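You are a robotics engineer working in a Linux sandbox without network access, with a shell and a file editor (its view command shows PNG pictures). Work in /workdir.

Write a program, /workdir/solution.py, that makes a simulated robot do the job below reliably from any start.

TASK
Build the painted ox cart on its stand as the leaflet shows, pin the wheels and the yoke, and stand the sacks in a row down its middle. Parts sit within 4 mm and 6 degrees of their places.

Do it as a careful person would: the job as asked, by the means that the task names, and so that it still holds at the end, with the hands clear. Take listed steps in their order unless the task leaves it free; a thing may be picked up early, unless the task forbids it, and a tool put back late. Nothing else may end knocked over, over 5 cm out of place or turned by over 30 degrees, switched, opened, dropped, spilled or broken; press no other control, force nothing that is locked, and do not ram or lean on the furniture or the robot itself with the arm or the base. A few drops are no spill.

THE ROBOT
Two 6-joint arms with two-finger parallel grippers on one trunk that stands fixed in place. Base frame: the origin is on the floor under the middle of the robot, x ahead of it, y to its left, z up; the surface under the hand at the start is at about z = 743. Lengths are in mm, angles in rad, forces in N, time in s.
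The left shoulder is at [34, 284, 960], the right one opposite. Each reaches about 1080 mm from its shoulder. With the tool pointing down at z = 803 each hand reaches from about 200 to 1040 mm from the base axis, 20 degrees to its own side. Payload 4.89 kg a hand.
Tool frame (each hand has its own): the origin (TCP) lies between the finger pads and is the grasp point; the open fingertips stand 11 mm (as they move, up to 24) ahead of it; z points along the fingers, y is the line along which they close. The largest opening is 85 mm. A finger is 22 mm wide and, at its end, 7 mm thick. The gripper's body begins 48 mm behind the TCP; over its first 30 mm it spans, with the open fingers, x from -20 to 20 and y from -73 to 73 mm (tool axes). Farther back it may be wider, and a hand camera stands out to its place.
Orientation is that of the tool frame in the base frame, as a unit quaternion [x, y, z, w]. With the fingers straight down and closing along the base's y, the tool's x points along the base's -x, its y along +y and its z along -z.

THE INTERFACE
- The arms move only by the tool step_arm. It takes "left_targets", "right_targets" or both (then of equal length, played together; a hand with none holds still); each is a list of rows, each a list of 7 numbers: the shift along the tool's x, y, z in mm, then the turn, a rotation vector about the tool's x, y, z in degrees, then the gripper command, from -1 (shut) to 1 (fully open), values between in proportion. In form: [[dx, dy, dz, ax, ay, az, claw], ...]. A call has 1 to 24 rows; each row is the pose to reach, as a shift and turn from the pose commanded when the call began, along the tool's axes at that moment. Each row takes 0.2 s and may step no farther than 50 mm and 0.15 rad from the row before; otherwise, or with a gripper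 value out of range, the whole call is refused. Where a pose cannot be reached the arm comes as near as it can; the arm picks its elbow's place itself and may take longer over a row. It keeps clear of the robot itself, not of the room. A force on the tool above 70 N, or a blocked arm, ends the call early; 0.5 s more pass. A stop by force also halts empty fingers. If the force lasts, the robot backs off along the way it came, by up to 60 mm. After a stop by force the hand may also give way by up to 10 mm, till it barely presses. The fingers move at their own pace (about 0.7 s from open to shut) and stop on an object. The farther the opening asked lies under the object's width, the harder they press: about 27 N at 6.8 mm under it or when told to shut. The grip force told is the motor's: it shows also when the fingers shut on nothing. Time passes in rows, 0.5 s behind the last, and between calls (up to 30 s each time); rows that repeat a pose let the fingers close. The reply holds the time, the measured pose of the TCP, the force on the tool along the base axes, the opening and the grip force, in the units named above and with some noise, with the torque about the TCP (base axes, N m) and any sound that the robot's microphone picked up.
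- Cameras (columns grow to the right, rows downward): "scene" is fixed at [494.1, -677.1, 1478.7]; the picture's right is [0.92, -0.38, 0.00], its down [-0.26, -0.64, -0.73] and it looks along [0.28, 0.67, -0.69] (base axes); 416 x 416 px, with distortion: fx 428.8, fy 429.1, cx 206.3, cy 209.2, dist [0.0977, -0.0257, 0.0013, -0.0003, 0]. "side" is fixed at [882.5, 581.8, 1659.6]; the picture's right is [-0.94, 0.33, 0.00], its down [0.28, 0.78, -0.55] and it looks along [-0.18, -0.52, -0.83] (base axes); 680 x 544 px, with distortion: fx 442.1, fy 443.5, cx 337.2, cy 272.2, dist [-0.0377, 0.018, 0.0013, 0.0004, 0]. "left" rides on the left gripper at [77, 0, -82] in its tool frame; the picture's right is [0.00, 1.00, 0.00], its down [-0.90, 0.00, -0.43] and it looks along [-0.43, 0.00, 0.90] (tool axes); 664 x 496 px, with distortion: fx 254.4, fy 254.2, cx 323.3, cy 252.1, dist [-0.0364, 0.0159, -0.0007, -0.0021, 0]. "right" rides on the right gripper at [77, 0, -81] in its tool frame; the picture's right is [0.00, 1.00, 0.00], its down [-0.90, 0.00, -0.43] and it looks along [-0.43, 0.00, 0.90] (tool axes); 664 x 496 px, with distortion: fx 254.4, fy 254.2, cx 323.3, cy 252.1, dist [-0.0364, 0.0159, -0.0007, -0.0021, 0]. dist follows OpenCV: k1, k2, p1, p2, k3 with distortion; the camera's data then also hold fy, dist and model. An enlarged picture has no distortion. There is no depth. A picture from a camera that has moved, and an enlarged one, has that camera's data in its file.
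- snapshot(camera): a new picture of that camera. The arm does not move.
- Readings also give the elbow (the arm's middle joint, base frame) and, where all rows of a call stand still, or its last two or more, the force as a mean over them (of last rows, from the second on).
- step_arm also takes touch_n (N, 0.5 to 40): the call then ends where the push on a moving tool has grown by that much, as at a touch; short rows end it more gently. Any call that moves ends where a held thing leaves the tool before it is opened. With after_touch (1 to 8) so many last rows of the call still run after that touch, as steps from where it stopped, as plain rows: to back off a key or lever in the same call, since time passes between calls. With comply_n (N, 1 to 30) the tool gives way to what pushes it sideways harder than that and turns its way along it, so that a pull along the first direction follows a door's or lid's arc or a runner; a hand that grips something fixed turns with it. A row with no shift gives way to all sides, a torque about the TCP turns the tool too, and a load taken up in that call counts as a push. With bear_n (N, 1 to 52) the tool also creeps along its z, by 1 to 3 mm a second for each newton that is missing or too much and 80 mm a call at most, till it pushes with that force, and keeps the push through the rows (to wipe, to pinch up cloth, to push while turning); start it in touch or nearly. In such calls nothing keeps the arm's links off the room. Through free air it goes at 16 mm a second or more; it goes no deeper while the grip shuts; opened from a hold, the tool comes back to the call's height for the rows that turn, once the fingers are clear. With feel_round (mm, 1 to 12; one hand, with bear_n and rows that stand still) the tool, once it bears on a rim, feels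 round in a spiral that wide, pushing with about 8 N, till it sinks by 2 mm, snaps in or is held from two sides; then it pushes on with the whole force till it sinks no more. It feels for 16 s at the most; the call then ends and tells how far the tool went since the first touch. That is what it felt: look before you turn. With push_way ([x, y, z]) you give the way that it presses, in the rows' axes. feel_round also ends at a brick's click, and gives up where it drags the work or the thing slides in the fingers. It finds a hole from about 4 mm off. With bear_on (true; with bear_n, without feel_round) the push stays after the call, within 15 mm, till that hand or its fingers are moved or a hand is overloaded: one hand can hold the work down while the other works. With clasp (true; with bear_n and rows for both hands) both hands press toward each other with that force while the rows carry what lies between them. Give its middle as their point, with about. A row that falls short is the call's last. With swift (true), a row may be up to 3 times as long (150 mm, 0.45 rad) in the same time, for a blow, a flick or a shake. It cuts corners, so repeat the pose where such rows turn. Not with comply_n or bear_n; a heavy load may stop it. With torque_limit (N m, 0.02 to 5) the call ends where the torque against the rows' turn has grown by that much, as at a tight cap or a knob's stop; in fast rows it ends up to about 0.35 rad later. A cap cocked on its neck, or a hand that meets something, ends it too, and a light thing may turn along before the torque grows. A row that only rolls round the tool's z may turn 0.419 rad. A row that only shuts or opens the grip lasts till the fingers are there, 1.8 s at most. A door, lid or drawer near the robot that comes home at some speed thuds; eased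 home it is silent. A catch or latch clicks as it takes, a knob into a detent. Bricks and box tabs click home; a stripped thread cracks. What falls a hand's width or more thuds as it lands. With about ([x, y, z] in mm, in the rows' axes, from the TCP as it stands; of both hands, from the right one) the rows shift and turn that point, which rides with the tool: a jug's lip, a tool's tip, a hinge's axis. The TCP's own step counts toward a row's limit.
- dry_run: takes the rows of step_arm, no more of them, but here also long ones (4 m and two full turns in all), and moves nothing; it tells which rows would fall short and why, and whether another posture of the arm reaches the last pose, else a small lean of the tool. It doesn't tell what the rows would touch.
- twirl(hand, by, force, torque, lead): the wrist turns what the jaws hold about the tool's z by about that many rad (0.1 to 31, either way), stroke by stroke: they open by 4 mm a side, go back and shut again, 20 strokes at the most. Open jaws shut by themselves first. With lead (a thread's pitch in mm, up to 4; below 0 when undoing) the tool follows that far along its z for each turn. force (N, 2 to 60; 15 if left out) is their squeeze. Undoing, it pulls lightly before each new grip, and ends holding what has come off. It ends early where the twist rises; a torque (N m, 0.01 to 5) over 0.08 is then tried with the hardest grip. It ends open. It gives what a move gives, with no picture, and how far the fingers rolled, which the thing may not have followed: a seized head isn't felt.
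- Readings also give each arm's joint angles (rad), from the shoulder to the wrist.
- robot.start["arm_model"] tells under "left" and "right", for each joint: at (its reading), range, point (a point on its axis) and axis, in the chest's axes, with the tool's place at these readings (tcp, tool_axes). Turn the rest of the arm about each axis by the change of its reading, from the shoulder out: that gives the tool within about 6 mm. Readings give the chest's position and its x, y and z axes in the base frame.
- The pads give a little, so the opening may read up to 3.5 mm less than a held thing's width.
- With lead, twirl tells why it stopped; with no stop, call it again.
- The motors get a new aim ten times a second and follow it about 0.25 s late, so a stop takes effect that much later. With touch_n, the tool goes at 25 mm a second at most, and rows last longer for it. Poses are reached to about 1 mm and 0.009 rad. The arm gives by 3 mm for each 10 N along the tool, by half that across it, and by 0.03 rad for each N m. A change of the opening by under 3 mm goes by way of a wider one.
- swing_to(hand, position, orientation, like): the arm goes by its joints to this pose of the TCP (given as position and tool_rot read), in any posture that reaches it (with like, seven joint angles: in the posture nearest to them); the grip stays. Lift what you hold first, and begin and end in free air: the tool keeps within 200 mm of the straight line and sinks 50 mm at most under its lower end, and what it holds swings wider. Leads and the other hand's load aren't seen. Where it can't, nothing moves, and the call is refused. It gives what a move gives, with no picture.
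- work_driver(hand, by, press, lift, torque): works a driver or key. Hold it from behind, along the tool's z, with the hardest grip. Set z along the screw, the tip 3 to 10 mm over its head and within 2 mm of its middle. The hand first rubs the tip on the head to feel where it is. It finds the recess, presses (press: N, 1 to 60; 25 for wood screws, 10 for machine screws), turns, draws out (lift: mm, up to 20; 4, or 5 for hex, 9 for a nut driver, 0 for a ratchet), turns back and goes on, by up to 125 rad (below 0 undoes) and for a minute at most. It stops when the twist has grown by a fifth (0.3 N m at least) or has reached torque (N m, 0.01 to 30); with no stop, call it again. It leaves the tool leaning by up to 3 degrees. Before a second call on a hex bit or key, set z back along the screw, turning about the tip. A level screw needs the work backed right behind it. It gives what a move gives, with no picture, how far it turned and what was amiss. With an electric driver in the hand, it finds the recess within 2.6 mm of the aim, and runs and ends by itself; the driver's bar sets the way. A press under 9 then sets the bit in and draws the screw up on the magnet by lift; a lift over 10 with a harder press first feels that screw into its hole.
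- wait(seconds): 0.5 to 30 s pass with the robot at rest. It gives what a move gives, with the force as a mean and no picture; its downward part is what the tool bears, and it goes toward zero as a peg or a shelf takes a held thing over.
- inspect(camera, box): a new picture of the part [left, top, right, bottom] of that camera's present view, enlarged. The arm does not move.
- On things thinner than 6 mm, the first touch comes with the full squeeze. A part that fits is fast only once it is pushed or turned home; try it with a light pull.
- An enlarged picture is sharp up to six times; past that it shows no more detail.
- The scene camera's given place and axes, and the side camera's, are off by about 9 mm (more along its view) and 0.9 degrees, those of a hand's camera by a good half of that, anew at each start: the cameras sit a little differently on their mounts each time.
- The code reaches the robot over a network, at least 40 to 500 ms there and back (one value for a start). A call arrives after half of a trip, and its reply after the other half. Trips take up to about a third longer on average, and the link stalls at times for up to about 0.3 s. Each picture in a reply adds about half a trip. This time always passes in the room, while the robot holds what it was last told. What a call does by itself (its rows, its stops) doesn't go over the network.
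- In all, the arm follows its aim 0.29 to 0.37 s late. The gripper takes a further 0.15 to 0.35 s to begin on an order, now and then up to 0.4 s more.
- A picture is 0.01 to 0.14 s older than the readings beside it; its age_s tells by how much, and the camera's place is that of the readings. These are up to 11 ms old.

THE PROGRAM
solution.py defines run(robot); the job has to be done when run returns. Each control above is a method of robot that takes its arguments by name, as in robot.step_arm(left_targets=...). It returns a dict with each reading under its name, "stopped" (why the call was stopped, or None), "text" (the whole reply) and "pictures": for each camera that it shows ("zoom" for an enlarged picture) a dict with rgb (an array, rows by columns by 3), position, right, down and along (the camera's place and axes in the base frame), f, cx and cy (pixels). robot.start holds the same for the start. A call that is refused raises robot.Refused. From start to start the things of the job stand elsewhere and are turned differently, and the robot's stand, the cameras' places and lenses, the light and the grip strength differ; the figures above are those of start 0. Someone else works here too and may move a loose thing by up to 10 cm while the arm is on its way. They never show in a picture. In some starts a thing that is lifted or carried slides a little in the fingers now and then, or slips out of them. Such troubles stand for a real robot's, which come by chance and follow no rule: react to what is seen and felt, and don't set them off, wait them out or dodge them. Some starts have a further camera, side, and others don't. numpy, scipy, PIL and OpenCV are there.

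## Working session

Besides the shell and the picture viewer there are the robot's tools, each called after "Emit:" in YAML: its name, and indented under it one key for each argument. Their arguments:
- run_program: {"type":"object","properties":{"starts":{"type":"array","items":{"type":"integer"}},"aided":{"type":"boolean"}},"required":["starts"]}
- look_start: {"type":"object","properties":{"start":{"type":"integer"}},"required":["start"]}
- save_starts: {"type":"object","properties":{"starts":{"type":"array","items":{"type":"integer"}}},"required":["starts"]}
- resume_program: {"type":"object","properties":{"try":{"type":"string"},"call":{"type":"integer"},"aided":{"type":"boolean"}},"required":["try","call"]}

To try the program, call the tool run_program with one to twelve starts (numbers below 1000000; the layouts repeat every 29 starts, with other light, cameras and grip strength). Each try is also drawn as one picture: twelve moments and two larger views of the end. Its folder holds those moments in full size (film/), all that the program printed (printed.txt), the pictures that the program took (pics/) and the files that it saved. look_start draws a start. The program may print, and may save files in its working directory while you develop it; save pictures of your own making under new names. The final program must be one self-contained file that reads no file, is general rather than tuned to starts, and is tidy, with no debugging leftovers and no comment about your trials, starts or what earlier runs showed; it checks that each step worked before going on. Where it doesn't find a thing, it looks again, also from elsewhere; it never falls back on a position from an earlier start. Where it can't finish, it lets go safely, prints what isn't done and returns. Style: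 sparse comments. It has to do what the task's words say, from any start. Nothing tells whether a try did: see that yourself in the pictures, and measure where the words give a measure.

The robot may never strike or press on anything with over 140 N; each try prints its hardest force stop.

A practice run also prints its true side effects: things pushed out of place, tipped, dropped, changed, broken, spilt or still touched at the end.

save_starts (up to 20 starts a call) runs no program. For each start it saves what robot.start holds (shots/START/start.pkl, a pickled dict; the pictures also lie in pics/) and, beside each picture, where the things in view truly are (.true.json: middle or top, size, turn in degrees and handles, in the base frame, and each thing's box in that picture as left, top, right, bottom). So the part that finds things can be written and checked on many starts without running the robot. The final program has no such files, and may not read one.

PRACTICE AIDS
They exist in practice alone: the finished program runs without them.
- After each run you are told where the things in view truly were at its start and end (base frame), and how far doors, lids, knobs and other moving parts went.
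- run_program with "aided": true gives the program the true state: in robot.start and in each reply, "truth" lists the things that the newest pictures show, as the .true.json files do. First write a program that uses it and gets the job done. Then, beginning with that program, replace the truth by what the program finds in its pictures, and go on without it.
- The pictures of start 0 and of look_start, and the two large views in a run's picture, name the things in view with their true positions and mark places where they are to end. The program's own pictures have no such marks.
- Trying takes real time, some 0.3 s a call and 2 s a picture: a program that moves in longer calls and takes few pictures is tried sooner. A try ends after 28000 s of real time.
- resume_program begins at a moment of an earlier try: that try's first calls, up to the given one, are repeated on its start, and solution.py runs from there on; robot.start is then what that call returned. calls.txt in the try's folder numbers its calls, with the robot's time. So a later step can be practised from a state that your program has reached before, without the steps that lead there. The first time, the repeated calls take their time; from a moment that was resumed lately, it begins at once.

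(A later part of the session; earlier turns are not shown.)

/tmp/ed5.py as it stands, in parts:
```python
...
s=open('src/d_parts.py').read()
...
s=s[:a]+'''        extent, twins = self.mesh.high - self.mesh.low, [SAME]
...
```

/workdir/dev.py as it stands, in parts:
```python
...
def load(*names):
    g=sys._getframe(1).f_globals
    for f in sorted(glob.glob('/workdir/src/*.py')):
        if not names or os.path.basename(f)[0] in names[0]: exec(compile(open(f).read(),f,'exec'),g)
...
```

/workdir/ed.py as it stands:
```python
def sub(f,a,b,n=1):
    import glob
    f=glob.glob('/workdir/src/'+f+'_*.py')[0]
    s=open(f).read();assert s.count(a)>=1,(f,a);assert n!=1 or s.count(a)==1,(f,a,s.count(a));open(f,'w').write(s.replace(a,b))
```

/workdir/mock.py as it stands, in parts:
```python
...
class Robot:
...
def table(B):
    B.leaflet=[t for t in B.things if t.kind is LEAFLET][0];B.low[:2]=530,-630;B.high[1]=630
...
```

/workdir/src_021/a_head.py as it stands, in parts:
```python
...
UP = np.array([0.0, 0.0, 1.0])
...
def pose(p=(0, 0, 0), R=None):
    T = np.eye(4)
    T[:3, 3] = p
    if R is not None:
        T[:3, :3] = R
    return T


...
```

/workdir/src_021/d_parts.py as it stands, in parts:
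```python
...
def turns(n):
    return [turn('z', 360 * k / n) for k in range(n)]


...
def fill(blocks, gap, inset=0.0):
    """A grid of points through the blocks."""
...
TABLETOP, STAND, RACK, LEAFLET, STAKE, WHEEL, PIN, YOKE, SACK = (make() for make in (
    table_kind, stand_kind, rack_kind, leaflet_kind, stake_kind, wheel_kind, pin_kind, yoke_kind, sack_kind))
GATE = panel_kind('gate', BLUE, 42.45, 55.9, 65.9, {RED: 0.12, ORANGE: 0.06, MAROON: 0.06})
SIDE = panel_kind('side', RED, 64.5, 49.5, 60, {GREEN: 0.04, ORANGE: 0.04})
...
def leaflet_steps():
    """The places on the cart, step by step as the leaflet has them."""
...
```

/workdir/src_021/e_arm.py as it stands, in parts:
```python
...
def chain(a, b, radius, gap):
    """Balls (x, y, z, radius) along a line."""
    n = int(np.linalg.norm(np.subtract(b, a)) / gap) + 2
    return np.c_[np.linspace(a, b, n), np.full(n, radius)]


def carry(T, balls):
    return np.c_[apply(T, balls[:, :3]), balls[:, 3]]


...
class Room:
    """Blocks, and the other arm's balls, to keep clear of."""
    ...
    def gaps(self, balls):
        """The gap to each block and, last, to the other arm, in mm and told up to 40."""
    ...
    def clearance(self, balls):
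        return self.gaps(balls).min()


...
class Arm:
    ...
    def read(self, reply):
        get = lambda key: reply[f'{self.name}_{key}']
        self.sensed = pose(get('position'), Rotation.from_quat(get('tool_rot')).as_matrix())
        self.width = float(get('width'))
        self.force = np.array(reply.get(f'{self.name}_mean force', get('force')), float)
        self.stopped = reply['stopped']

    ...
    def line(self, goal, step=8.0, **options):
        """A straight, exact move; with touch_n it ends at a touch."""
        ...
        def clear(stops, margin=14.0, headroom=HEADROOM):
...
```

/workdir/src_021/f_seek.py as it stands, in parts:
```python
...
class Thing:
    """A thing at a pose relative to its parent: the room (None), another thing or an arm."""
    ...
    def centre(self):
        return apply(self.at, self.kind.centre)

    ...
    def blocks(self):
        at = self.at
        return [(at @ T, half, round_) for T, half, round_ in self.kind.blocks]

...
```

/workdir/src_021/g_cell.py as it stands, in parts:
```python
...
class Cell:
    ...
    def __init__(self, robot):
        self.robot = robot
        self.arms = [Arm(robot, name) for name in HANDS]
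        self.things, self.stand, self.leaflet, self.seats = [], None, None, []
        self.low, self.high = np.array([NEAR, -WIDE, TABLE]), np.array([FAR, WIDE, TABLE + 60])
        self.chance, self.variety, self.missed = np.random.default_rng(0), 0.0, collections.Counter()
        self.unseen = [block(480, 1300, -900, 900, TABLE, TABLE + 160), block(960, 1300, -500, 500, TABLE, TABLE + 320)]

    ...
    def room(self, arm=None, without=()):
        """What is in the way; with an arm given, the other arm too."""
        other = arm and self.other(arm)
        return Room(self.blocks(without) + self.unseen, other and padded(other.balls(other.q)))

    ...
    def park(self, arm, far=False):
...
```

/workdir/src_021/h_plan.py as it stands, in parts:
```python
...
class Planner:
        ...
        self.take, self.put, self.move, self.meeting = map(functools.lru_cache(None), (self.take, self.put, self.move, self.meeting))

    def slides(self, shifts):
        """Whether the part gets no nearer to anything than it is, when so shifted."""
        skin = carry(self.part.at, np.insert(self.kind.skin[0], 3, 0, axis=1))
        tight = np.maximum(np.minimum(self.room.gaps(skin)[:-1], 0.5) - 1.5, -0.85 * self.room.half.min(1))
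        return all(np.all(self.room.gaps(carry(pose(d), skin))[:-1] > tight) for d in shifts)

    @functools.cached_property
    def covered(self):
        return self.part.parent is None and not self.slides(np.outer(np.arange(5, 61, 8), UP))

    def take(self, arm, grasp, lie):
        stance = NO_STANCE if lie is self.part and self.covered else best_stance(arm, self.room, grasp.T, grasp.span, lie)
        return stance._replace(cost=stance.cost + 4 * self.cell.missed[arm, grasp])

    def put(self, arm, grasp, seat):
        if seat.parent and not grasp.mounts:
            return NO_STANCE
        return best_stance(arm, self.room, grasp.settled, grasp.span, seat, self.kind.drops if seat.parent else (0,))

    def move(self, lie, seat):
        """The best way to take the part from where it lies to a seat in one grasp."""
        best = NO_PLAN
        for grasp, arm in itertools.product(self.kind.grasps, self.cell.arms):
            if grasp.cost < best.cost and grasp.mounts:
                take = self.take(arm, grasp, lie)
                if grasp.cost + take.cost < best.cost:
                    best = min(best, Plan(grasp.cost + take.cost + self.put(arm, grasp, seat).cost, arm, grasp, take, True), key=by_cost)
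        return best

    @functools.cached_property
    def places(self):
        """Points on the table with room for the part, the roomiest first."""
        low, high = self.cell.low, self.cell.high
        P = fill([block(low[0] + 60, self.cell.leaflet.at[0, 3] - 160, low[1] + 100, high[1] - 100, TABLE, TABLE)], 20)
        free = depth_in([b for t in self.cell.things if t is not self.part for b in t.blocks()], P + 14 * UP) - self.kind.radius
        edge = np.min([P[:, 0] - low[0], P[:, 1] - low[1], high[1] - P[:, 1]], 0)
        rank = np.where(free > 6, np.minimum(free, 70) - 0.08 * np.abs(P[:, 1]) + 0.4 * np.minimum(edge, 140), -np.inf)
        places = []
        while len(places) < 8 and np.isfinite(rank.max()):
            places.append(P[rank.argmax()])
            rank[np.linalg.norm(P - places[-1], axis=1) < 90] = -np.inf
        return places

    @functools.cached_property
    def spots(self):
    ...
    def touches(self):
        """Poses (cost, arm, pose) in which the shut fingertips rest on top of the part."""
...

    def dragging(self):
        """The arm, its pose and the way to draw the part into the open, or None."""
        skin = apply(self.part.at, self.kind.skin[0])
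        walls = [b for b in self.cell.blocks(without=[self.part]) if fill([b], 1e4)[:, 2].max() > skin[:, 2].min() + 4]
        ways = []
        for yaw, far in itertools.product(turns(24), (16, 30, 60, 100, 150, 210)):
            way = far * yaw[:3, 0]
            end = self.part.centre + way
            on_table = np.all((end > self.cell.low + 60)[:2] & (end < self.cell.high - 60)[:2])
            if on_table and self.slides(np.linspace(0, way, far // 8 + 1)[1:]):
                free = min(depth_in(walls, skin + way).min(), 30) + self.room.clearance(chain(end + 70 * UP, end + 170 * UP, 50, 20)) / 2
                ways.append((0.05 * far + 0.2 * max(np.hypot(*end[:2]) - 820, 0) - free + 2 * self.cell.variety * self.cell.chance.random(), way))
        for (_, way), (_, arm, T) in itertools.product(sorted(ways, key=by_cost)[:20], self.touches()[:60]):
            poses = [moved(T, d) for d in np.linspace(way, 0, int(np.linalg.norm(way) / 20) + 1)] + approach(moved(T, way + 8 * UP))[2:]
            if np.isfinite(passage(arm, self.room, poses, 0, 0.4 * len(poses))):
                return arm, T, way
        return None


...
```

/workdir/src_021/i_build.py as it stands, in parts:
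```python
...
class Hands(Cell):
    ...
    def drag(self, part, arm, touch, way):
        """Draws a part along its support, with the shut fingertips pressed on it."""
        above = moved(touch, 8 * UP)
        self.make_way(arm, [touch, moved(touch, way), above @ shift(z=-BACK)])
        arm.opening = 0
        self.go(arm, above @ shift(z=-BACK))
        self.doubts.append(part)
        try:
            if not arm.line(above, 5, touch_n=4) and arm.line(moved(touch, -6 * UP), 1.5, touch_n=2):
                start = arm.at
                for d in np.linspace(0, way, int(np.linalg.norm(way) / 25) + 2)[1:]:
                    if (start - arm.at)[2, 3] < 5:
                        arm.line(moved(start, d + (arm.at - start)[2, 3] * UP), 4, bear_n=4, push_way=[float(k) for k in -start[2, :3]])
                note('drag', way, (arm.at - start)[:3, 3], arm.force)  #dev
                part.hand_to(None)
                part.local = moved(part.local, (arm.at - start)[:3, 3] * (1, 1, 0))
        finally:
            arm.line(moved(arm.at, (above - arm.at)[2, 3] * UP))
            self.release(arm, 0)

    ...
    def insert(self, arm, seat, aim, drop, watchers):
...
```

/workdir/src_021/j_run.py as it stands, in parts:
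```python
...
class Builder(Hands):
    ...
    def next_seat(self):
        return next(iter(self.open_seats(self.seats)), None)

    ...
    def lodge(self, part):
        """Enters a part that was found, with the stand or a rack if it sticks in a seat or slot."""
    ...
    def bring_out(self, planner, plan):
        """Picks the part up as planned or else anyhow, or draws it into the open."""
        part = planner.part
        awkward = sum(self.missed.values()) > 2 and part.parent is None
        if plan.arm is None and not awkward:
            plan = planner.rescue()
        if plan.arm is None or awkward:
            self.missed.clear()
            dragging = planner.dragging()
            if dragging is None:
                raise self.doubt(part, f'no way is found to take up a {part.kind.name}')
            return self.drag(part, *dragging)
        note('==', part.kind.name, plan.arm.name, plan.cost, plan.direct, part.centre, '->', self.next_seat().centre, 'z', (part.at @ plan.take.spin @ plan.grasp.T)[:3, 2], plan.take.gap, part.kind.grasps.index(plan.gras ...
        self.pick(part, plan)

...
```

```bash
cd /workdir && cat src/e_arm.py
```

```text
# ---------------------------------------------------------------- the arms

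UPPER_ARM, FOREARM, WRIST_OFFSET, WRIST, TOOL = 425.0, 392.0, 134.0, 100.0, 242.0
JOINT_LOW = np.array([-2.9, -1.5, 0.3, -1.1, 0.3, -2.98])
JOINT_HIGH = np.array([2.9, 1.9, 2.75, 4.7, 2.68, 2.98])
FLANGE = pose(R=np.array([[-1, 0, 0], [0, 0, -1], [0, -1, 0.0]]))
MIRROR = np.diag([1.0, -1, 1, 1])
OPEN, HEADROOM = 85.0, TABLE + 95
NO_LOAD = np.zeros((0, 4))


def chain(a, b, radius, gap):
    """Balls (x, y, z, radius) along a line."""
    n = int(np.linalg.norm(np.subtract(b, a)) / gap) + 2
    return np.c_[np.linspace(a, b, n), np.full(n, radius)]


def carry(T, balls):
    return np.c_[apply(T, balls[:, :3]), balls[:, 3]]


def linkage(width):
    """Lines (y0, z0, y1, z1, radius, half breadth) of one finger, the pad first."""
    h, tip = width / 2, finger_reach(width)
    swing = np.arctan2(tip + 33, h - 5.7) - 0.99
    crank = (30.6 + 31.7 * np.cos(swing), -83.5 + 31.7 * np.sin(swing))
    return [(h + 3.7, tip - 3.7, h + 3.7, tip - 35, 3.7, 11), (h + 8.5, tip - 11, h + 8.5, tip - 42, 5, 8),
            (h + 8, tip - 44.5, h + 25.5, tip - 51, 7.5, 16), (13.2, -77.5, h + 7.5, tip - 44.5, 6.5, 19.5),
            (h + 25.5, tip - 51, *crank, 7.5, 15), (*crank, 30.6, -83.5, 8, 15)]


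@functools.lru_cache(None)
def hand_balls(width):
    """The hand with its camera, as balls in the tool frame."""
    balls = [chain((0, 0, -112), (0, 0, -250), 44, 25), chain((0, -18, -84), (0, 18, -84), 25, 18),
             chain(CAMERA_BODY - (0, 9, 0), CAMERA_BODY + (0, 9, 0), 27, 20), chain((75, 0, -103), (35, 0, -124), 9, 12),
             chain((-41, 0, -96), (-41, 0, -108), 25, 20)]
    balls += [chain((x, side * (width / 2 + 1.2), finger_reach(width) - 1), (x, side * (width / 2 + 6.5), finger_reach(width) - 1), 1.2, 9)
              for x in (-10, 10) for side in (1, -1)]
    for y0, z0, y1, z1, r, half in linkage(width):
        for side, x in itertools.product((1, -1), (r - half, 0, half - r)):
            balls.append(chain((x, side * y0, z0), (x, side * y1, z1), r, 1.7 * r))
    return np.concatenate(balls)


@functools.lru_cache(None)
def hand_mesh(width):
    """The hand as it blocks a camera's view."""
    mesh = Mesh().box(-23, 23, -42, 42, -140, -66, PLAIN, plain=True)
    mesh.prism(circle(41, 10), -300, -95, PLAIN, plain=True).box(-58, -30, -17, 17, -120, -83, PLAIN, plain=True)
    mesh.box(-19, 19, -15, 15, -32, -8, PLAIN, NOMINAL_MOUNT, plain=True)
    across = turn('y', 90) @ turn('z', 90)
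    for y0, z0, y1, z1, r, half in linkage(width):
        for side in (1, -1):
            a, b = np.array([side * y0, z0]), np.array([side * y1, z1])
            d = unit(b - a) * (r + 0.8)
            e = np.array([-d[1], d[0]])
            mesh.prism(np.array([a - d - e, b + d - e, b + d + e, a - d + e]), -half - 0.8, half + 0.8,
                       PLAIN, across, plain=True)
    return mesh


def gap_between(a, b):
    return (distance.cdist(a[:, :3], b[:, :3]) - a[:, 3:] - b[:, 3]).min()


def lowest(balls):
    return (balls[:, 2] - balls[:, 3]).min()


def padded(balls):
    """An arm's balls, its links thickened by the room that the robot itself keeps round them."""
    return balls + np.outer(np.arange(len(balls)) < Arm.LINK_BALLS, (0, 0, 0, 18))


class Room:
    """Blocks, and the other arm's balls, to keep clear of."""

    def __init__(self, blocks, balls=None):
        self.poses, self.half, self.round = (np.array(k) for k in zip(*blocks))
        extent = (np.abs(self.poses[:, :3, :3]) @ self.half[..., None])[..., 0]
        self.low, self.high = self.poses[:, :3, 3] - extent, self.poses[:, :3, 3] + extent
        self.balls = balls

    def gaps(self, balls):
        """The gap to each block and, last, to the other arm, in mm and told up to 40."""
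        gaps = np.full(len(self.poses) + 1, 40.0)
        reach = balls[:, 3:] + 40
        near = ((balls[:, :3] - reach < self.high[:, None]) & (balls[:, :3] + reach > self.low[:, None])).all(2)
        i, j = np.flatnonzero(near.any(1)), near.any(0)
        if len(i):
            gaps[i] = (signed_distance(self.poses[i], self.half[i], self.round[i], balls[j, :3]) - balls[j, 3]).min(1)
        if self.balls is not None:
            gaps[-1] = gap_between(padded(balls), self.balls) - 12
        return np.minimum(gaps, 40)

    def clearance(self, balls):
        return self.gaps(balls).min()


class Camera:
    def __init__(self):
        self.error, self.offset = np.eye(4), np.eye(4)
        self.white = np.ones(3, np.float32)


class Mishap(Exception):
    """A step went wrong and has to be begun again."""


class Arm:
    """One arm: its kinematics, its readings and its moves."""

    def __init__(self, robot, name):
        self.robot, self.name = robot, name
        self.flip = np.eye(4) if name == 'left' else MIRROR
        self.side = self.flip[1, 1]
        start = robot.start
        self.base = np.add(start['arm_model'][name]['point'][0], start['chest position']) * [1, self.side, 1]
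        self.camera = Camera()
        self.read(start)
        self.opening = self.width
        self.bias, self.bumped, self.hindered = SAME, False, False
        self.held = self.grasp = self.hold = None
        self.troubles = 0

    def read(self, reply):
        get = lambda key: reply[f'{self.name}_{key}']
        self.sensed = pose(get('position'), Rotation.from_quat(get('tool_rot')).as_matrix())
        self.width = float(get('width'))
        self.force = np.array(reply.get(f'{self.name}_mean force', get('force')), float)
        self.stopped = reply['stopped']

    @property
    def at(self):
        return self.camera.offset @ self.sensed

    def play(self, spread=(0.6, 0.6, 0.6, 0.25, 0.25, 0.25)):
        """An unknown for fit: the hand may be off its readings by about spread."""
        frame = pose(self.sensed[:3, 3])
        return lambda x: setattr(self.camera, 'offset', self.bias @ frame @ twist(x) @ inv(frame)), spread

    def joints(self, T, slack=0.0):
        """Joint angles for this tool pose with the elbow up, or None."""
        T = self.flip @ T @ self.flip
        w = T[:3, 3] - TOOL * T[:3, 2] - self.base
        if np.hypot(w[0], w[1]) < 2 * WRIST_OFFSET:
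            return None
        q1 = -np.arctan2(w[1], w[0]) - np.arcsin(WRIST_OFFSET / np.hypot(w[0], w[1]))
        A = turn('z', np.degrees(q1))[:3, :3]
        w, R = A @ w, A @ T[:3, :3]
        q5, phi = np.arccos(np.clip(-R[1, 2], -1, 1)), np.arctan2(-R[0, 2], -R[2, 2])
        M = (turn('y', np.degrees(phi)) @ turn('x', np.degrees(q5)) @ FLANGE)[:3, :3].T @ R
        a, b = w[0] - WRIST * np.cos(phi), w[2] + WRIST * np.sin(phi)
        c = (a * a + b * b - UPPER_ARM ** 2 - FOREARM ** 2) / (2 * UPPER_ARM * FOREARM)
        if abs(c) > 1:
            return None
        q3 = np.arccos(c)
        q2 = np.arctan2(a, b) - np.arctan2(FOREARM * np.sin(q3), UPPER_ARM + FOREARM * c)
        q = np.array([q1, q2, q3, q2 + q3 - phi, q5, -np.arctan2(M[1, 0], M[0, 0])])
        return q if np.all((q > JOINT_LOW - slack) & (q < JOINT_HIGH + slack)) else None

    def frames(self, q):
        """Shoulder, elbow, first wrist joint and tool, of the arm taken as a left one."""
        q = np.degrees(q)
        shoulder = pose(self.base) @ turn('z', -q[0]) @ turn('y', q[1])
        elbow = shoulder @ shift(z=UPPER_ARM) @ turn('y', q[2])
        wrist = elbow @ shift(z=FOREARM) @ turn('y', -q[3])
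        tool = wrist @ shift(WRIST, -WRIST_OFFSET) @ turn('x', q[4]) @ shift(y=-TOOL) @ FLANGE @ turn('z', -q[5])
        return shoulder, elbow, wrist, tool

    def tool(self, q):
        return self.flip @ self.frames(q)[3] @ self.flip

    LINKS = (chain((0, -138, 0), (0, -138, UPPER_ARM), 66, 70),
             chain((0, -7, 0), (0, -7, FOREARM), 54, 45),
             np.concatenate([chain((0, 8, 0), (0, -WRIST_OFFSET, 0), 52, 35),
                             chain((-15, -WRIST_OFFSET, 0), (WRIST, -WRIST_OFFSET, 0), 52, 35)]))
    LINK_BALLS = sum(map(len, LINKS))

    def balls(self, q, width=None, load=None):
        *links, tool = self.frames(q)
        if load is None:
            load = carry(self.held.local, self.held.kind.balls) if self.held else NO_LOAD
        hand = [hand_balls(round(max(self.width, self.opening) if width is None else width)), load]
        return np.concatenate([carry(self.flip @ T, b) for T, b in zip(links, self.LINKS)]
                              + [carry(self.flip @ tool @ self.flip, np.concatenate(hand))])

    LINK_MESHES = (Mesh().prism(circle(64, 8), -60, UPPER_ARM + 60, PLAIN, plain=True),
                   Mesh().prism(circle(50, 8), -50, FOREARM + 45, PLAIN, plain=True),
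                   Mesh().box(-48, WRIST, -46, 46, -46, 46, PLAIN, plain=True))

    def solids(self):
        offsets = (-138, -7, -WRIST_OFFSET)
        return [(hand_mesh(round(self.width)), self.at)] + [
            (mesh, self.flip @ T @ shift(y=y) @ self.flip) for mesh, T, y in zip(self.LINK_MESHES, self.frames(self.q), offsets)]

    @property
    def q(self):
        return self.joints(self.at, slack=1.0)

    def run(self, poses, **options):
        """Runs through tool poses, each a row; true if it ended at a touch."""
        claw = float(np.clip(2 * self.opening / OPEN - 1, -1, 1))
        origin = self.at
        for i in range(0, len(poses), 24):
            rows = [[*map(float, untwist(inv(origin) @ T)), claw] for T in poses[i:i + 24]]
            reply = self.robot.step_arm(**{self.name + '_targets': rows}, **options)
            self.read(reply)
            if self.stopped:
                if 'as much as was asked' not in self.stopped:
                    self.bumped = 'left the tool' not in self.stopped
                    raise Mishap(f'{self.name} arm: {self.stopped}')
                break
            origin = poses[i:i + 24][-1]
            if 'would meet' in reply['text'] and apart(self.at, origin)[0] > 3:
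                self.hindered = True
                raise Mishap(f'the {self.name} arm is hindered')
        return bool(self.stopped)

    def line(self, goal, step=8.0, **options):
        """A straight, exact move; with touch_n it ends at a touch."""
        if 'bear_n' not in options:
            options.setdefault('comply_n', 30)
        start = self.at
        v = untwist(inv(start) @ goal)
        n = int(max(np.linalg.norm(v[:3]) / step, np.linalg.norm(v[3:]) / min(step, 5))) + 1
        return self.run([start @ twist(v * (i + 1) / n) for i in range(n)], **options)

    def settle(self, goal, point, within=0.3, tries=3):
        """Shifts the tool till a point that rides with it is where goal has it."""
        for _ in range(tries):
            miss = apply(goal, point) - apply(self.at, point)
            if np.linalg.norm(miss) < within:
                break
            self.line(moved(self.at, miss))

    def grip(self, opening):
        self.opening = opening
        self.run([self.at] * 2)

    def take_up(self, part, grasp, grip):
        """Enters the part as held by a hand that was to be at grip; the fingers have set it square between them."""
        slid = untwist(inv(self.at) @ grip) * (1, 0, 1, 0, 1, 0)
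        part.local, part.parent = twist(slid) @ inv(grasp.settled), self
        self.held, self.grasp, self.hold, self.troubles = part, grasp, part.local, 0

    def present_grasp(self):
        grasp = copy.copy(self.grasp)
        grasp.settled = inv(self.held.local)
        return grasp

    def between(self, qa, qb, step, bend):
        """Joint angles from qa to qb, so close that the tool steps no more than step mm and bend degrees."""
        n = 1
        while True:
            qs = np.linspace(qa, qb, n + 1)
            tools = [self.tool(q) for q in qs]
            worst = max(max(np.divide(apart(a, b), (step, bend))) for a, b in zip(tools, tools[1:]))
            if worst <= 1:
                return list(qs[1:])
            n = int(n * worst) + 1

    def raised(self, T, lift):
        """The pose lifted, and drawn toward the shoulder as far as its reach needs."""
        inward = unit((self.base * [1, self.side, 1] - T[:3, 3]) * [1, 1, 0])
        options = [moved(T, lift * (UP + k * inward)) for k in (0, 0.25, 0.5, 1)]
        return next((T for T in options if self.joints(T) is not None), options[-1])

    def route(self, room, goal):
        """Joint angles of a clear way to goal, or None."""
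        qa, qb = self.q, self.joints(goal)
        if qa is None or qb is None:
            return None
        ends = [(self.tool(q), room.gaps(self.balls(q)), lowest(self.balls(q))) for q in (qa, qb)]
        if ends[1][1].min() < -1 or ends[1][1][-1] < 5:
            return None

        def clear(stops, margin=14.0, headroom=HEADROOM):
            if any(q is None for q in stops):
                return False
            for q in (q for a, b in zip(stops, stops[1:]) for q in self.between(a, b, 16, 5)):
                p, balls = self.tool(q)[:3, 3], self.balls(q)
                need = np.min([gaps - 1.5 + 0.1 * np.linalg.norm(p - E[:3, 3]) for E, gaps, _ in ends], 0)
                floor = min([headroom] + [z - 10 + 0.5 * np.linalg.norm((p - E[:3, 3])[:2]) for E, _, z in ends])
                if lowest(balls) < floor or np.any(room.gaps(balls) < np.minimum(need, margin)):
                    return False
            return True

        def exits(q, T, low):
            """Ways from one end of the route into the open: straight up or, from under something, aside first."""
            ways = [[q]] + [[q, self.joints(self.raised(T, lift), 0.05)] for lift in (40, 90, 150, 230)]
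            ways = list(itertools.takewhile(clear, ways))
            for margin, far, slope, yaw in itertools.product((14, 5), (40, 80, 140), (0.6, 0), turns(8)):
                if len(ways) > 3:
                    break
                aside = moved(T, far * (yaw[:3, 0] + slope * UP))
                way = [q, self.joints(aside, 0.05), self.joints(self.raised(aside, 130), 0.05)]
                if clear(way, margin, low - 3):
                    ways.append(way)
            return ways

        if clear([qa, qb]):
            return [qa, qb]
        pairs = itertools.product(*(enumerate(exits(q, T, low)) for q, (T, _, low) in zip((qa, qb), ends)))
        pairs = [(a, b[::-1]) for _, a, b in sorted(((i + j, a, b) for (i, a), (j, b) in pairs), key=by_cost)]
        chance = np.random.default_rng(0)
        middles = np.clip((qa + qb) / 2 + chance.normal((-0.1, -0.25, 0, 0, 0, 0), 0.25, (150, 6)), JOINT_LOW, JOINT_HIGH)
        middles = sorted(middles, key=lambda q: sum(apart(self.tool(q), T)[0] for T, *_ in ends))
        detours = [(pairs[chance.integers(len(pairs))], [middle]) for middle in middles]
        for (a, b), via in [(pair, []) for pair in pairs] + detours:
            if clear([a[-1], *via, b[0]]):
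                return a + via + b
        return None

    def follow(self, stops):
        self.camera.offset = self.bias
        step = 24 if self.held else 36
        qs = [q for a, b in zip(stops, stops[1:]) for q in self.between(a, b, step, 6.5)]
        if len(qs) > 1:
            qs = [(stops[0] + qs[0]) / 2] + qs
        before = ([stops[0]] + qs)[-2]
        qs[-1:] = [before + (qs[-1] - before) * k for k in (0.6, 0.85, 0.95, 1.0)]
        return self.run([self.tool(q) for q in qs])
```

```bash
cd /workdir && for s in 138 141; do echo "== $s"; grep -nE "DROP|fallen|looked for|drag|==|mishap|hindrance" runs/021_start$s/notes.txt | tail -62 | cut -c1-220 | head -34; done; cat devlog.py
```

```text
== 138
52:80 244s == stake left 1.51 True [721 -244 810] -> [896 43 898] z [0.5 0.02 -0.87] 6 18
62:105 300s == stake left 0.42 True [722 256 810] -> [756 140 898] z [-0 -0 -1] 6 1
66:113 320s DROP stake 2 7 [751 172 922]
67:113 320s mishap
73:125 348s fallen stake [751 172 922] [[742 216 795] [-0 0 1] [0.05 -1 0]]
76:135 377s == stake right 5.15 True [683 17.5 770] -> [756 140 898] z [0.86 -0.11 -0.5] 6 43
88:167 446s == stake left 1.14 True [742 216 795] -> [756 43 898] z [0.02 -0.26 -0.97] 6 4
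98:195 514s == gate left 3.26 True [769 -167 789] -> [896 90 891] z [0.02 -0.5 -0.87] 6 3
106:222 578s == gate left 0.8 True [775 331 789] -> [757 91 891] z [-0 -0 -1] 6 0
114:251 647s == side left 0.54 True [872 285 786] -> [828 138 888] z [-0 0 -1] 6 0
123:277 703s == side right 1.2 True [866 -119 786] -> [826 43 888] z [0.26 0.01 -0.97] 6 1
127:286 729s DROP side 7 10 [828 44 991]
128:286 729s mishap
135:299 772s fallen side [828 44 992] [[911 51 763] [0.86 -0.51 0.01] [0.51 0.86 -0.01]]
143:312 812s drag [-21.21 -21.21 0] [-21.2 -21.7 -0.1] [1 1.8 3.8]
147:320 833s looked for side [[889 28.95 763] [0.86 -0.51 -0] [-0.44 -0.34 -0.34]]
148:325 856s drag [-13.86 -8 0] [-13.6 -7.8 -0] [1.2 1.1 2.6]
152:332 870s looked for side [[876 21.48 763] [0.86 -0.51 -0] [0.31 0.34 0.66]]
153:336 888s drag [11.31 11.31 0] [11 10 0] [-1 -0.8 5.6]
158:345 909s looked for side [[887 31 763] [0.86 -0.51 0] [0.32 -0.52 -0.59]]
159:350 932s drag [-13.86 -8 0] [-13 -7.9 -0] [1.4 1.2 3.9]
163:358 949s looked for side [[874 22.33 763] [0.86 -0.51 0] [-0.32 -0.74 0.61]]
164:363 972s drag [13.86 8 0] [13.5 7.6 -0.2] [-1.6 -1.9 4.5]
168:371 989s looked for side [[887 30 763] [0.86 -0.51 0.01] [-0.8 0.17 -0.31]]
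169:376 1014s drag [-13.86 -8 0] [-13.1 -7.2 -0] [2.3 1.3 5.3]
173:383 1028s looked for side [[872 23.07 763] [0.86 -0.51 -0.01] [-1.59 0.18 -0.03]]
174:387 1046s drag [13.86 8 0] [13.9 8.2 -0.2] [-2.2 -0.1 3.5]
178:394 1061s looked for side [[885 29.39 763] [0.86 -0.51 -0] [-0.27 -1.88 0.38]]
179:398 1080s drag [-13.86 -8 0] [-12.8 -8 -0.1] [0.6 1.2 3.7]
183:405 1095s looked for side [[871 21.76 763] [0.86 -0.51 -0] [-1.53 0.37 -0.14]]
184:409 1112s drag [13.86 8 0] [14.1 7.7 0.2] [-1.4 -1 3.8]
188:417 1132s looked for side [[885 31 762] [0.86 -0.51 0] [0.06 1.51 -1.4]]
189:423 1158s drag [-11.31 -11.31 0] [-10.8 -10.9 -0] [0.5 1 3.5]
193:430 1174s looked for side [[873 18.11 763] [0.86 -0.51 -0.01] [-1.07 -1.96 1.2]]
== 141
65:116 275s DROP stake 7 15 [768 -152 920]
66:116 275s mishap
76:131 319s fallen stake [768 -152 920] [[716 -170 766] [-0.62 0.73 0.29] [0.03 0.39 -0.92]]
80:140 346s == stake right 5.3 True [716 -170 766] -> [779 -105 898] z [0.46 -0.24 -0.85] 6 29
92:171 410s == gate right 4 True [732 205 789] -> [920 -62 891] z [-0 0.71 -0.71] 6 6
96:181 436s DROP gate 4 20 [808 133 922]
97:181 436s mishap
105:196 476s fallen gate [808 133 923] [[787 206 779] [1 0 -0.01] [0 -1 -0]]
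106:196 476s == gate right 44 False [787 206 779] -> [920 -62 891] z [-0.01 0.34 -0.94] 6 59
121:250 653s == gate right 0.8 True [772 -318 789] -> [781 -57 891] z [-0 0 -1] 6 0
124:262 688s DROP gate 27 30 [780 -56 992]
125:262 688s mishap
133:276 725s fallen gate [780 -56 992] [[941 149 746] [-0.99 0.1 -0] [-0.1 -0.99 -0]]
139:290 767s drag [30 52 0] [30 53 -0.1] [0.2 -0.2 5.5]
148:300 791s looked for gate [[967 186 746] [-0.99 0.15 0] [-3.59 -15.04 -0.04]]
149:306 818s drag [11.31 11.31 0] [11.3 10.1 -0.1] [-1.2 -2.1 5.4]
153:313 834s looked for gate [[976 194 746] [-0.99 0.15 -0] [-2.89 -2.35 -0.02]]
154:317 850s drag [4.14 15.45 0] [4.2 15.5 -0.1] [-1.1 -1 4.8]
158:325 867s looked for gate [[980 207 747] [-0.99 0.15 0.01] [0.33 -2.51 1.13]]
159:329 884s drag [-4.14 -15.45 0] [-4.2 -14.7 -0.3] [-0.9 1.5 4.5]
163:338 904s looked for gate [[977 194 746] [-0.99 0.15 0] [1.07 1.49 -1.31]]
164:343 923s drag [4.14 15.45 0] [3.9 14.8 -0.3] [-1.3 -0.8 4.2]
168:351 941s looked for gate [[980 208 747] [-0.99 0.16 0.01] [-0.55 -1.2 1.06]]
169:356 961s drag [-0 -16 0] [0.5 -15 -0.2] [0.9 1.6 3.1]
173:363 974s looked for gate [[981 194 746] [-0.99 0.15 0] [0.65 1.47 -1.35]]
174:367 992s drag [-4.14 15.45 0] [-4.3 14.5 0.1] [0.2 -1.8 3.2]
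178:376 1015s looked for gate [[978 205 747] [-0.99 0.16 0.01] [1.29 -3.55 1.24]]
179:381 1035s drag [4.14 -15.45 0] [4.2 -15.1 0.1] [0.3 1.4 4.9]
183:388 1047s looked for gate [[983 191 746] [-0.99 0.16 0] [0.05 1.22 -0.88]]
184:393 1068s drag [0 16 0] [0.1 15.7 0.1] [-0.4 -0.9 3.4]
188:401 1087s looked for gate [[983 204 746] [-0.99 0.16 -0] [-0.09 -2.75 0.11]]
189:405 1103s drag [-8 -13.86 0] [-7.7 -13.5 0.1] [1.1 1.3 3.3]
193:412 1117s looked for gate [[977 191 746] [-0.99 0.16 -0] [2.18 0.84 -0.07]]
194:417 1137s drag [0 16 0] [0.1 15.2 -0.1] [0.2 -1.5 3.1]
import pickle as _pk,time as _time
_T0=_time.time()
_LOG=[None]
def _fmt(x):
    if isinstance(x,(float,np.floating)): return f'{x:.2f}'.rstrip('0').rstrip('.') if abs(x)<30 else f'{x:.0f}'
    if isinstance(x,(list,tuple,np.ndarray)): return '['+' '.join(map(_fmt,x))+']'
    return str(x)
def note(*a):
    L=_LOG[0];line=f'{L.n} {L.t:.0f}s '+' '.join(map(_fmt,a))
    if L.notes: L.notes.write(line+'\n');L.notes.flush()
    else: print(line)
class _Log:
    def __init__(s,robot):
        s.r=robot;s.Refused=robot.Refused;s.start=robot.start;s.k=0;s.truth={};s.f=open('replies00.pkl','wb');s.notes=open('notes.txt','w');s.put('start',{},robot.start);s.n=0;s.t=0
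    def put(s,name,kw,r):
        r=dict(r);r['pictures']={k:{a:(cv2.imencode('.png',b)[1] if a=='rgb' else b) for a,b in p.items()} for k,p in (r.get('pictures') or {}).items()}
        _pk.dump((name,kw,r),s.f);s.f.flush()
        if s.f.tell()>20e6: s.f.close();s.k+=1;s.f=open(f'replies{s.k:02d}.pkl','wb')
    def __getattr__(s,name):
        def call(**kw):
            if s.t>3600 or _time.time()-_T0>4500: note('TIME CAP');print('TIME CAP');raise SystemExit
            r=getattr(s.r,name)(**kw);s.n+=1;s.t=r.get('time',s.t);s.put(name,kw,r)
            if r.get('pictures') and r.get('truth'):
                new=r['truth']['things'] if isinstance(r['truth'],dict) else r['truth'];s.truth={k:t for k,t in s.truth.items() if k[0]>s.n-16};s.truth.update({(s.n,i):t for i,t in enumerate(new)})
            if r.get('stopped') and 'as much as was asked' not in r['stopped']: note('STOP',r['stopped'])
            return r
        return call
_run=run
def run(robot):
    _LOG[0]=_Log(robot)
    try: _run(_LOG[0])
    except SystemExit: pass
    note('END real',int(_time.time()-_T0),'cpu',int(_time.process_time()))
_search=Cell.search
_NAMES={'stake':'stake','gate':'gate','side':'cart side','wheel':'wheel','pin':'pin','yoke':'yoke','sack':'sack'}
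def _s(self,kind,views,low,high,count=1,least=.55,guess=None):
    L=_LOG[0];r=_search(self,kind,views,low,high,count,least,guess)
    if L.notes and L.n>60:
        tr=[t for t in L.truth.values() if _NAMES[kind.name] in t['name']]
        D=dict(kind=kind.name,low=low,high=high,count=count,least=least,guess=guess and guess.at,found=[t.at for t in r],truth=tr,seats=[(s.kind.name,s.local) for s in self.seats],
          things=[(t.kind.name,t.at,t.parent in self.arms) for t in self.things],
          views=[dict(rgb=cv2.imencode('.png',v.rgb.astype(np.uint8))[1],f=v.f,centre=v.centre,size=v.size,pose=v.pose,white=v.camera.white,blockers=[(m.__dict__,T) for m,T in v.blockers],arm=[a.name for a in self.arms if a.camera is v.camera][0]) for v in views])
        _pk.dump(D,open(f'search_{L.n:04d}.pkl','wb'))
        for t in r[:1]:
            if tr:
                c=apply(t.at,kind.mesh.middle);b=min(tr,key=lambda u:np.linalg.norm(u['centre']-c));note('  truth',b['centre'],b['yaw'],b['tilt'],'off',c-b['centre'],'tilt',angle(t.at[:3,2],UP))
    return r
Cell.search=_s
```

```bash
cd /workdir && cat > sit.py <<'EOF'
"""sit.py run start search_n layout: replays a situation of a try in the mock"""
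from mockp import *
import mockp
def setup(run,start,n):
    D=pickle.load(open(f'runs/{run}_start{start}/search_{n:04d}.pkl','rb'));N=mock.N=start%29;R=Robot(N);B=Builder(R)
    K={k.name:k for k in (STAND,RACK,LEAFLET,STAKE,WHEEL,PIN,YOKE,SACK,GATE,SIDE)}
    B.things=[Thing(K[k],T) for k,T,_ in D['things'] if k in('stand','rack','leaflet')];B.stand=B.things[0];B.unseen=[];table(B)
    for name,kind,places in leaflet_steps(): B.steps+=[(name,s) for s in sorted((Thing(kind,T,B.stand) for T in places),key=lambda s:-s.centre[0])]
    B.seats=[s for _,s in B.steps]
    for k,T,_ in D['things']:
        if k not in('stand','rack','leaflet'): B.lodge(Thing(K[k],T))
    part=Thing(K[D['kind']],D['found'][0]);B.lodge(part)
    H.clear();H.update(rng=np.random.default_rng(0),due=False,dropped=True);LOG.clear();R.w.update(left=0,right=0)
    for a in B.arms: B.park(a)
    return B,part
def top(B,part,path=None,extra=None):
    S=2;im=np.full((700*S,1000*S,3),255,np.uint8);uv=lambda P:np.int32(np.c_[(500-P[:,1])*S,(1180-P[:,0])*S])
    if extra: extra(im,uv)
    for t in sorted(B.things,key=lambda t:t.centre[2]):
        for b in t.blocks():
            cv2.polylines(im,[cv2.convexHull(uv(fill([b],8)))],True,(0,0,255) if t is part else (90,90,90),2 if t is part else 1)
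    if path is not None: cv2.polylines(im,[uv(np.array(path))],False,(255,0,0),2)
    return im[150:1350,200:1800]
if __name__=='__main__':
    B,part=setup(sys.argv[1],int(sys.argv[2]),int(sys.argv[3]));im=top(B,part)
    cv2.imwrite('/tmp/a.png',cv2.resize(im,None,fx=.7,fy=.7,interpolation=cv2.INTER_AREA))
    if len(sys.argv)>4: t0=time.time();print(B.fill(B.next_seat()),LOG,B.robot.t,time.time()-t0)
EOF
./py sit.py 021 138 299 && cp /tmp/a.png /tmp/a1.png && ./py sit.py 021 141 276 && ./py -c "
import cv2,numpy as np
cv2.imwrite('/tmp/a.png',np.hstack([cv2.imread('/tmp/a1.png')[:,100:900],cv2.imread('/tmp/a.png')[:,100:900]]))"
```

```text
(no output)
```

View /tmp/a.png

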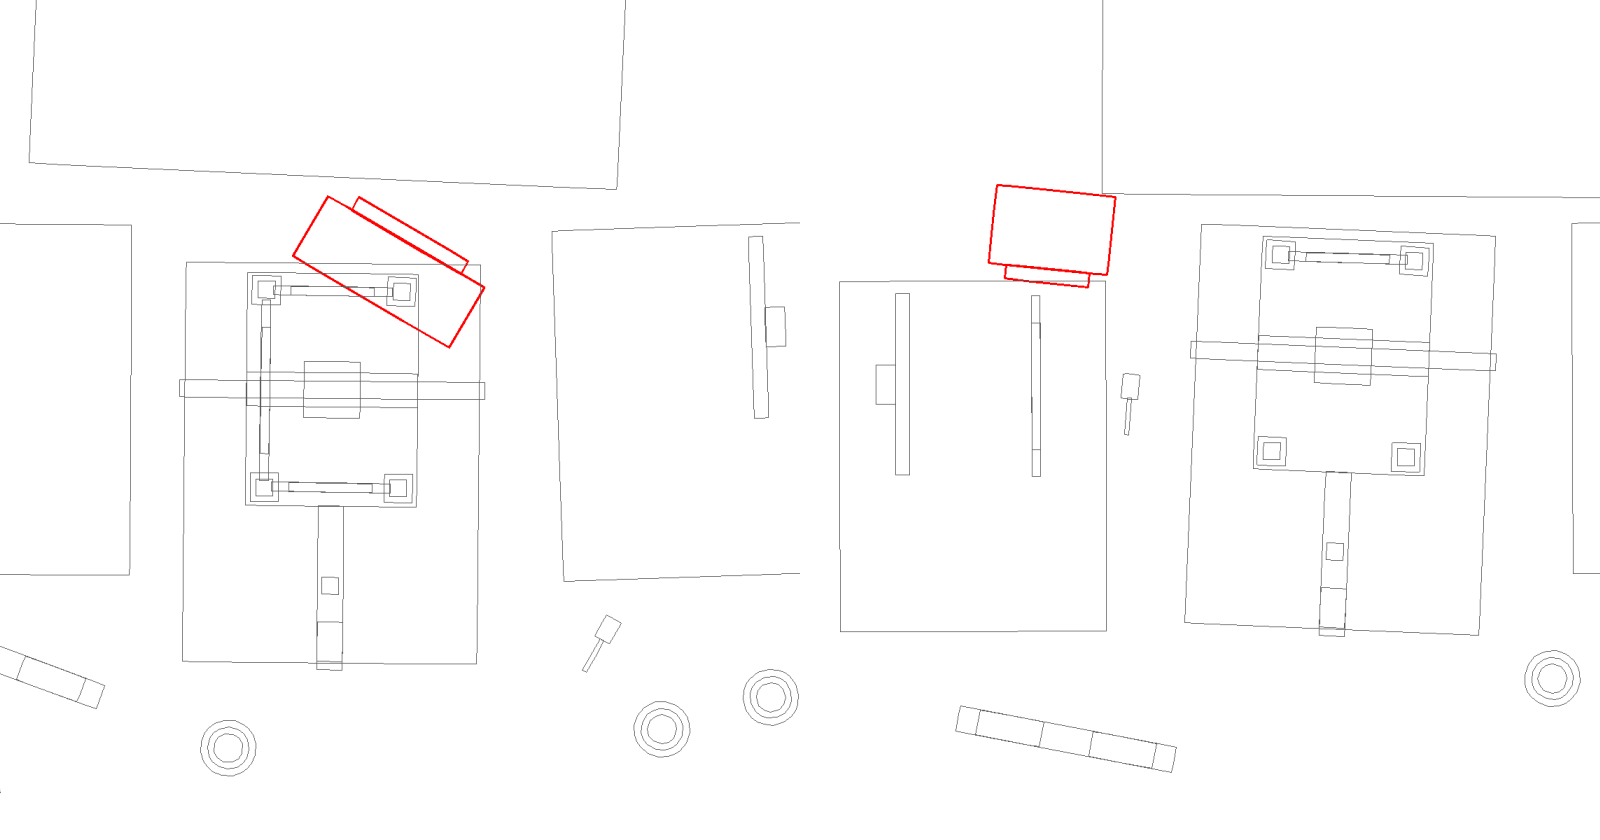

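```bash
cd /workdir && cat > /tmp/e.py <<'EOF'
from ed import sub
s=open('src/h_plan.py').read()
a=s.index('    def dragging(self):');b=s.index('        for (_, way), (_, arm, T) in itertools.product(sorted(ways')
new='''    @functools.cached_property
    def walls(self):
        floor = self.skin[:, 2].min()
        return Room([b for b in self.cell.blocks(without=[self.part]) if fill([b], 1e4)[:, 2].max() > floor + 4])

    def cramp(self, way):
        """How hard the part would be to get at after this shift; endless where it can't be."""
        end = self.part.centre + way
        if np.any((end < self.cell.low + 60)[:2] | (end > self.cell.high - 60)[:2]) or not self.slides([way]):
            return np.inf
        free = min(self.walls.clearance(carry(pose(way), self.skin)), 30) + self.room.clearance(chain(end + 70 * UP, end + 170 * UP, 50, 20)) / 2
        return 0.2 * max(np.linalg.norm((np.abs(end) - self.cell.arms[0].base)[:2]) - 830, 0) - free

    def prospects(self, cells=34, pitch=10):
        """A function that tells for a shift what it costs to get on from there, round corners too, into the open."""
        steps = pitch * np.arange(-cells, cells + 1.0)
        cost = cramps = np.array([[self.cramp(np.array([x, y, 0])) for y in steps] for x in steps])
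        for _ in range(3 * cells):
            cost = ndimage.grey_erosion(cost, structure=-0.05 * pitch * np.hypot(*np.mgrid[-1:2, -1:2]), mode='nearest')
            cost[np.isinf(cramps)] = np.inf
        return lambda way: min(self.cramp(way), cost[tuple(np.rint(way[:2] / pitch).astype(int) + cells)])

    def dragging(self):
        """The arm, its pose and the next stretch of the way to draw the part into the open, or None."""
        prospect, ways = self.prospects(), []
        for yaw, far in itertools.product(turns(24), (16, 30, 60, 100, 150, 210)):
            way = far * yaw[:3, 0]
            if np.isfinite(self.cramp(way)) and self.slides(np.linspace(0, way, far // 8 + 1)[1:]):
                back = sum(np.linalg.norm(self.part.centre + way - p) < 14 for p in self.cell.trail)
                ways.append((prospect(way) + 0.03 * far + 8 * back + self.cell.variety * self.cell.chance.random(), way))
'''
s=s[:a]+new+s[b:]
s=s.replace("sorted(ways, key=by_cost)[:20], self.touches()[:60]","sorted(ways, key=by_cost)[:40], self.touches()[:60]")
open('src/h_plan.py','w').write(s)
sub('h','''    def slides(self, shifts):
        """Whether the part gets no nearer to anything than it is, when so shifted."""
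        skin = carry(self.part.at, np.insert(self.kind.skin[0], 3, 0, axis=1))
        tight = np.maximum(np.minimum(self.room.gaps(skin)[:-1], 0.5) - 1.5, -0.85 * self.room.half.min(1))
        return all(np.all(self.room.gaps(carry(pose(d), skin))[:-1] > tight) for d in shifts)
''','''    @functools.cached_property
    def skin(self):
        return carry(self.part.at, np.insert(self.kind.skin[0], 3, 0, axis=1))

    @functools.cached_property
    def least_gaps(self):
        return np.maximum(np.minimum(self.room.gaps(self.skin)[:-1], 0.5) - 1.5, -0.85 * self.room.half.min(1))

    def slides(self, shifts):
        """Whether the part gets no nearer to anything than it is, when so shifted."""
        return all(np.all(self.room.gaps(carry(pose(d), self.skin))[:-1] > self.least_gaps) for d in shifts)
''')
sub('g','''        self.chance, self.variety, self.missed = np.random.default_rng(0), 0.0, collections.Counter()
''','''        self.chance, self.variety, self.missed, self.trail = np.random.default_rng(0), 0.0, collections.Counter(), []
''')
sub('i','''        self.doubts.append(part)
        try:
            if not arm.line(above''','''        self.doubts.append(part)
        self.trail.append(part.centre)
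        try:
            if not arm.line(above''')
sub('j','''        self.missed.clear()
        for _ in range(26):''','''        self.missed.clear()
        self.trail.clear()
        for _ in range(26):''')
EOF
./py /tmp/e.py && cat dev.py | head -30 && (./py sit.py 021 138 299 go & ./py sit.py 021 141 276 go; wait)
```

```text
import pickle,glob,json,sys,os,time
import numpy as np
np.set_printoptions(precision=2,suppress=True,linewidth=200)
def load(*names):
    g=sys._getframe(1).f_globals
    for f in sorted(glob.glob('/workdir/src/*.py')):
        if not names or os.path.basename(f)[0] in names[0]: exec(compile(open(f).read(),f,'exec'),g)
class Cam:
    def __init__(s): s.error=np.eye(4); s.offset=np.eye(4); s.white=np.float32([1.04,1.02,.94])
def loadviews(D,g,cams=None):
    from PIL import Image
    cams=cams or {h:Cam() for h in('left','right')};V={}
    for d in pickle.load(open(D+'/log.pkl','rb')):
        d['rgb']=np.array(Image.open(D+'/'+d['name']+'.png')); V[d['name']]=g['View'](d,cams[d['cam']]); V[d['name']].read=d['read']
    return V,cams
def draw(g,view,things,name=None,solids=()):
    import cv2
    im=np.clip(view.rgb[...,::-1],0,255).astype(np.uint8).copy()
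    for mesh,T in things:
        P,uv,n,c=g['outline'](view,mesh,T,[t for t in things if t[0] is not mesh or t[1] is not T]+list(solids),4.0)
        for p in uv: im[int(round(p[1])),int(round(p[0]))]=(255,255,0); cv2.circle(im,(int(p[0]*16),int(p[1]*16)),10,(255,255,0),-1,cv2.LINE_AA,4)
    if name: cv2.putText(im,name,(4,16),0,.55,(0,255,0),2)
    return np.pad(im,((0,max(0,496-im.shape[0])),(0,max(0,664-im.shape[1])),(0,0)))[:496,:664]
def sheet(I,cols=3,out='/tmp/a.png',scale=1):
    import cv2
    I=[np.pad(im,((0,max(0,496-im.shape[0])),(0,max(0,664-im.shape[1])),(0,0)))[:496,:664] for im in I]
    while len(I)%cols: I.append(I[0]*0)
    im=np.vstack([np.hstack(I[i:i+cols]) for i in range(0,len(I),cols)])
    cv2.imwrite(out,im if scale==1 else cv2.resize(im,None,fx=scale,fy=scale,interpolation=cv2.INTER_AREA))
def shapefit(g,views,build,p0,free,reaches,cams=(),intr=False,say=True):
True ['DRAG210', '[[941 359 746.] z[-1  0.1 0 ]]', 'take:ld', 'hand', 'put'] 139.50000000000034 27.656052112579346
True ['DRAG60', '[[855 35 760.] z[ 0.8 -0.5 0 ]]', 'DRAG16', '[[871 35 760.] z[ 0.8 -0.5 -0 ]]', 'DRAG16', '[[887 31 760.] z[ 0.8 -0.5 -0 ]]', 'DRAG60', '[[835  1 760.] z[ 0.8 -0.5 -0 ]]', 'DRAG210', '[[624  1 757.] z[ 0.8 -0.5 0.2]]', 'take:rd', 'hand', 'put'] 298.6999999999951 56.32725691795349
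```

```bash
cd /workdir && rm -rf src_022 && cp -r src src_022 && (LATE=.7 ./py mockp.py 800 70 gate side yoke wheel > /tmp/m1.txt 2>&1 &  ./py mockp.py 900 80 > /tmp/m2.txt 2>&1 & sleep 560; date; wc -l /tmp/m1.txt /tmp/m2.txt; grep -hE "FAIL|DRAG|Trace|Error" /tmp/m1.txt /tmp/m2.txt | cut -c1-400)
```

```text
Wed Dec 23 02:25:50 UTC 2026
  26 /tmp/m1.txt
  21 /tmp/m2.txt
  47 total
825 L10 gate ok 206s cpu36 [[731 86 866.] z[0.3 1 0 ]] HINDER gate DRAG100 [[639 165 760.] z[ 0.4 -0.9 0 ]] take:ld hand put
911 L21 side ok 274s cpu35 [[ 884 -117 757.] z[0.1 0.9 0.4]] DRAG210 [[ 674 -121 753.] z[0.1 1 0.3]] DRAG16 [[ 658 -121 752.] z[0.1 1 0.3]] DRAG30 [[ 628 -121 752.] z[0.1 1 0.2]] take:lRESCUE hand put
```

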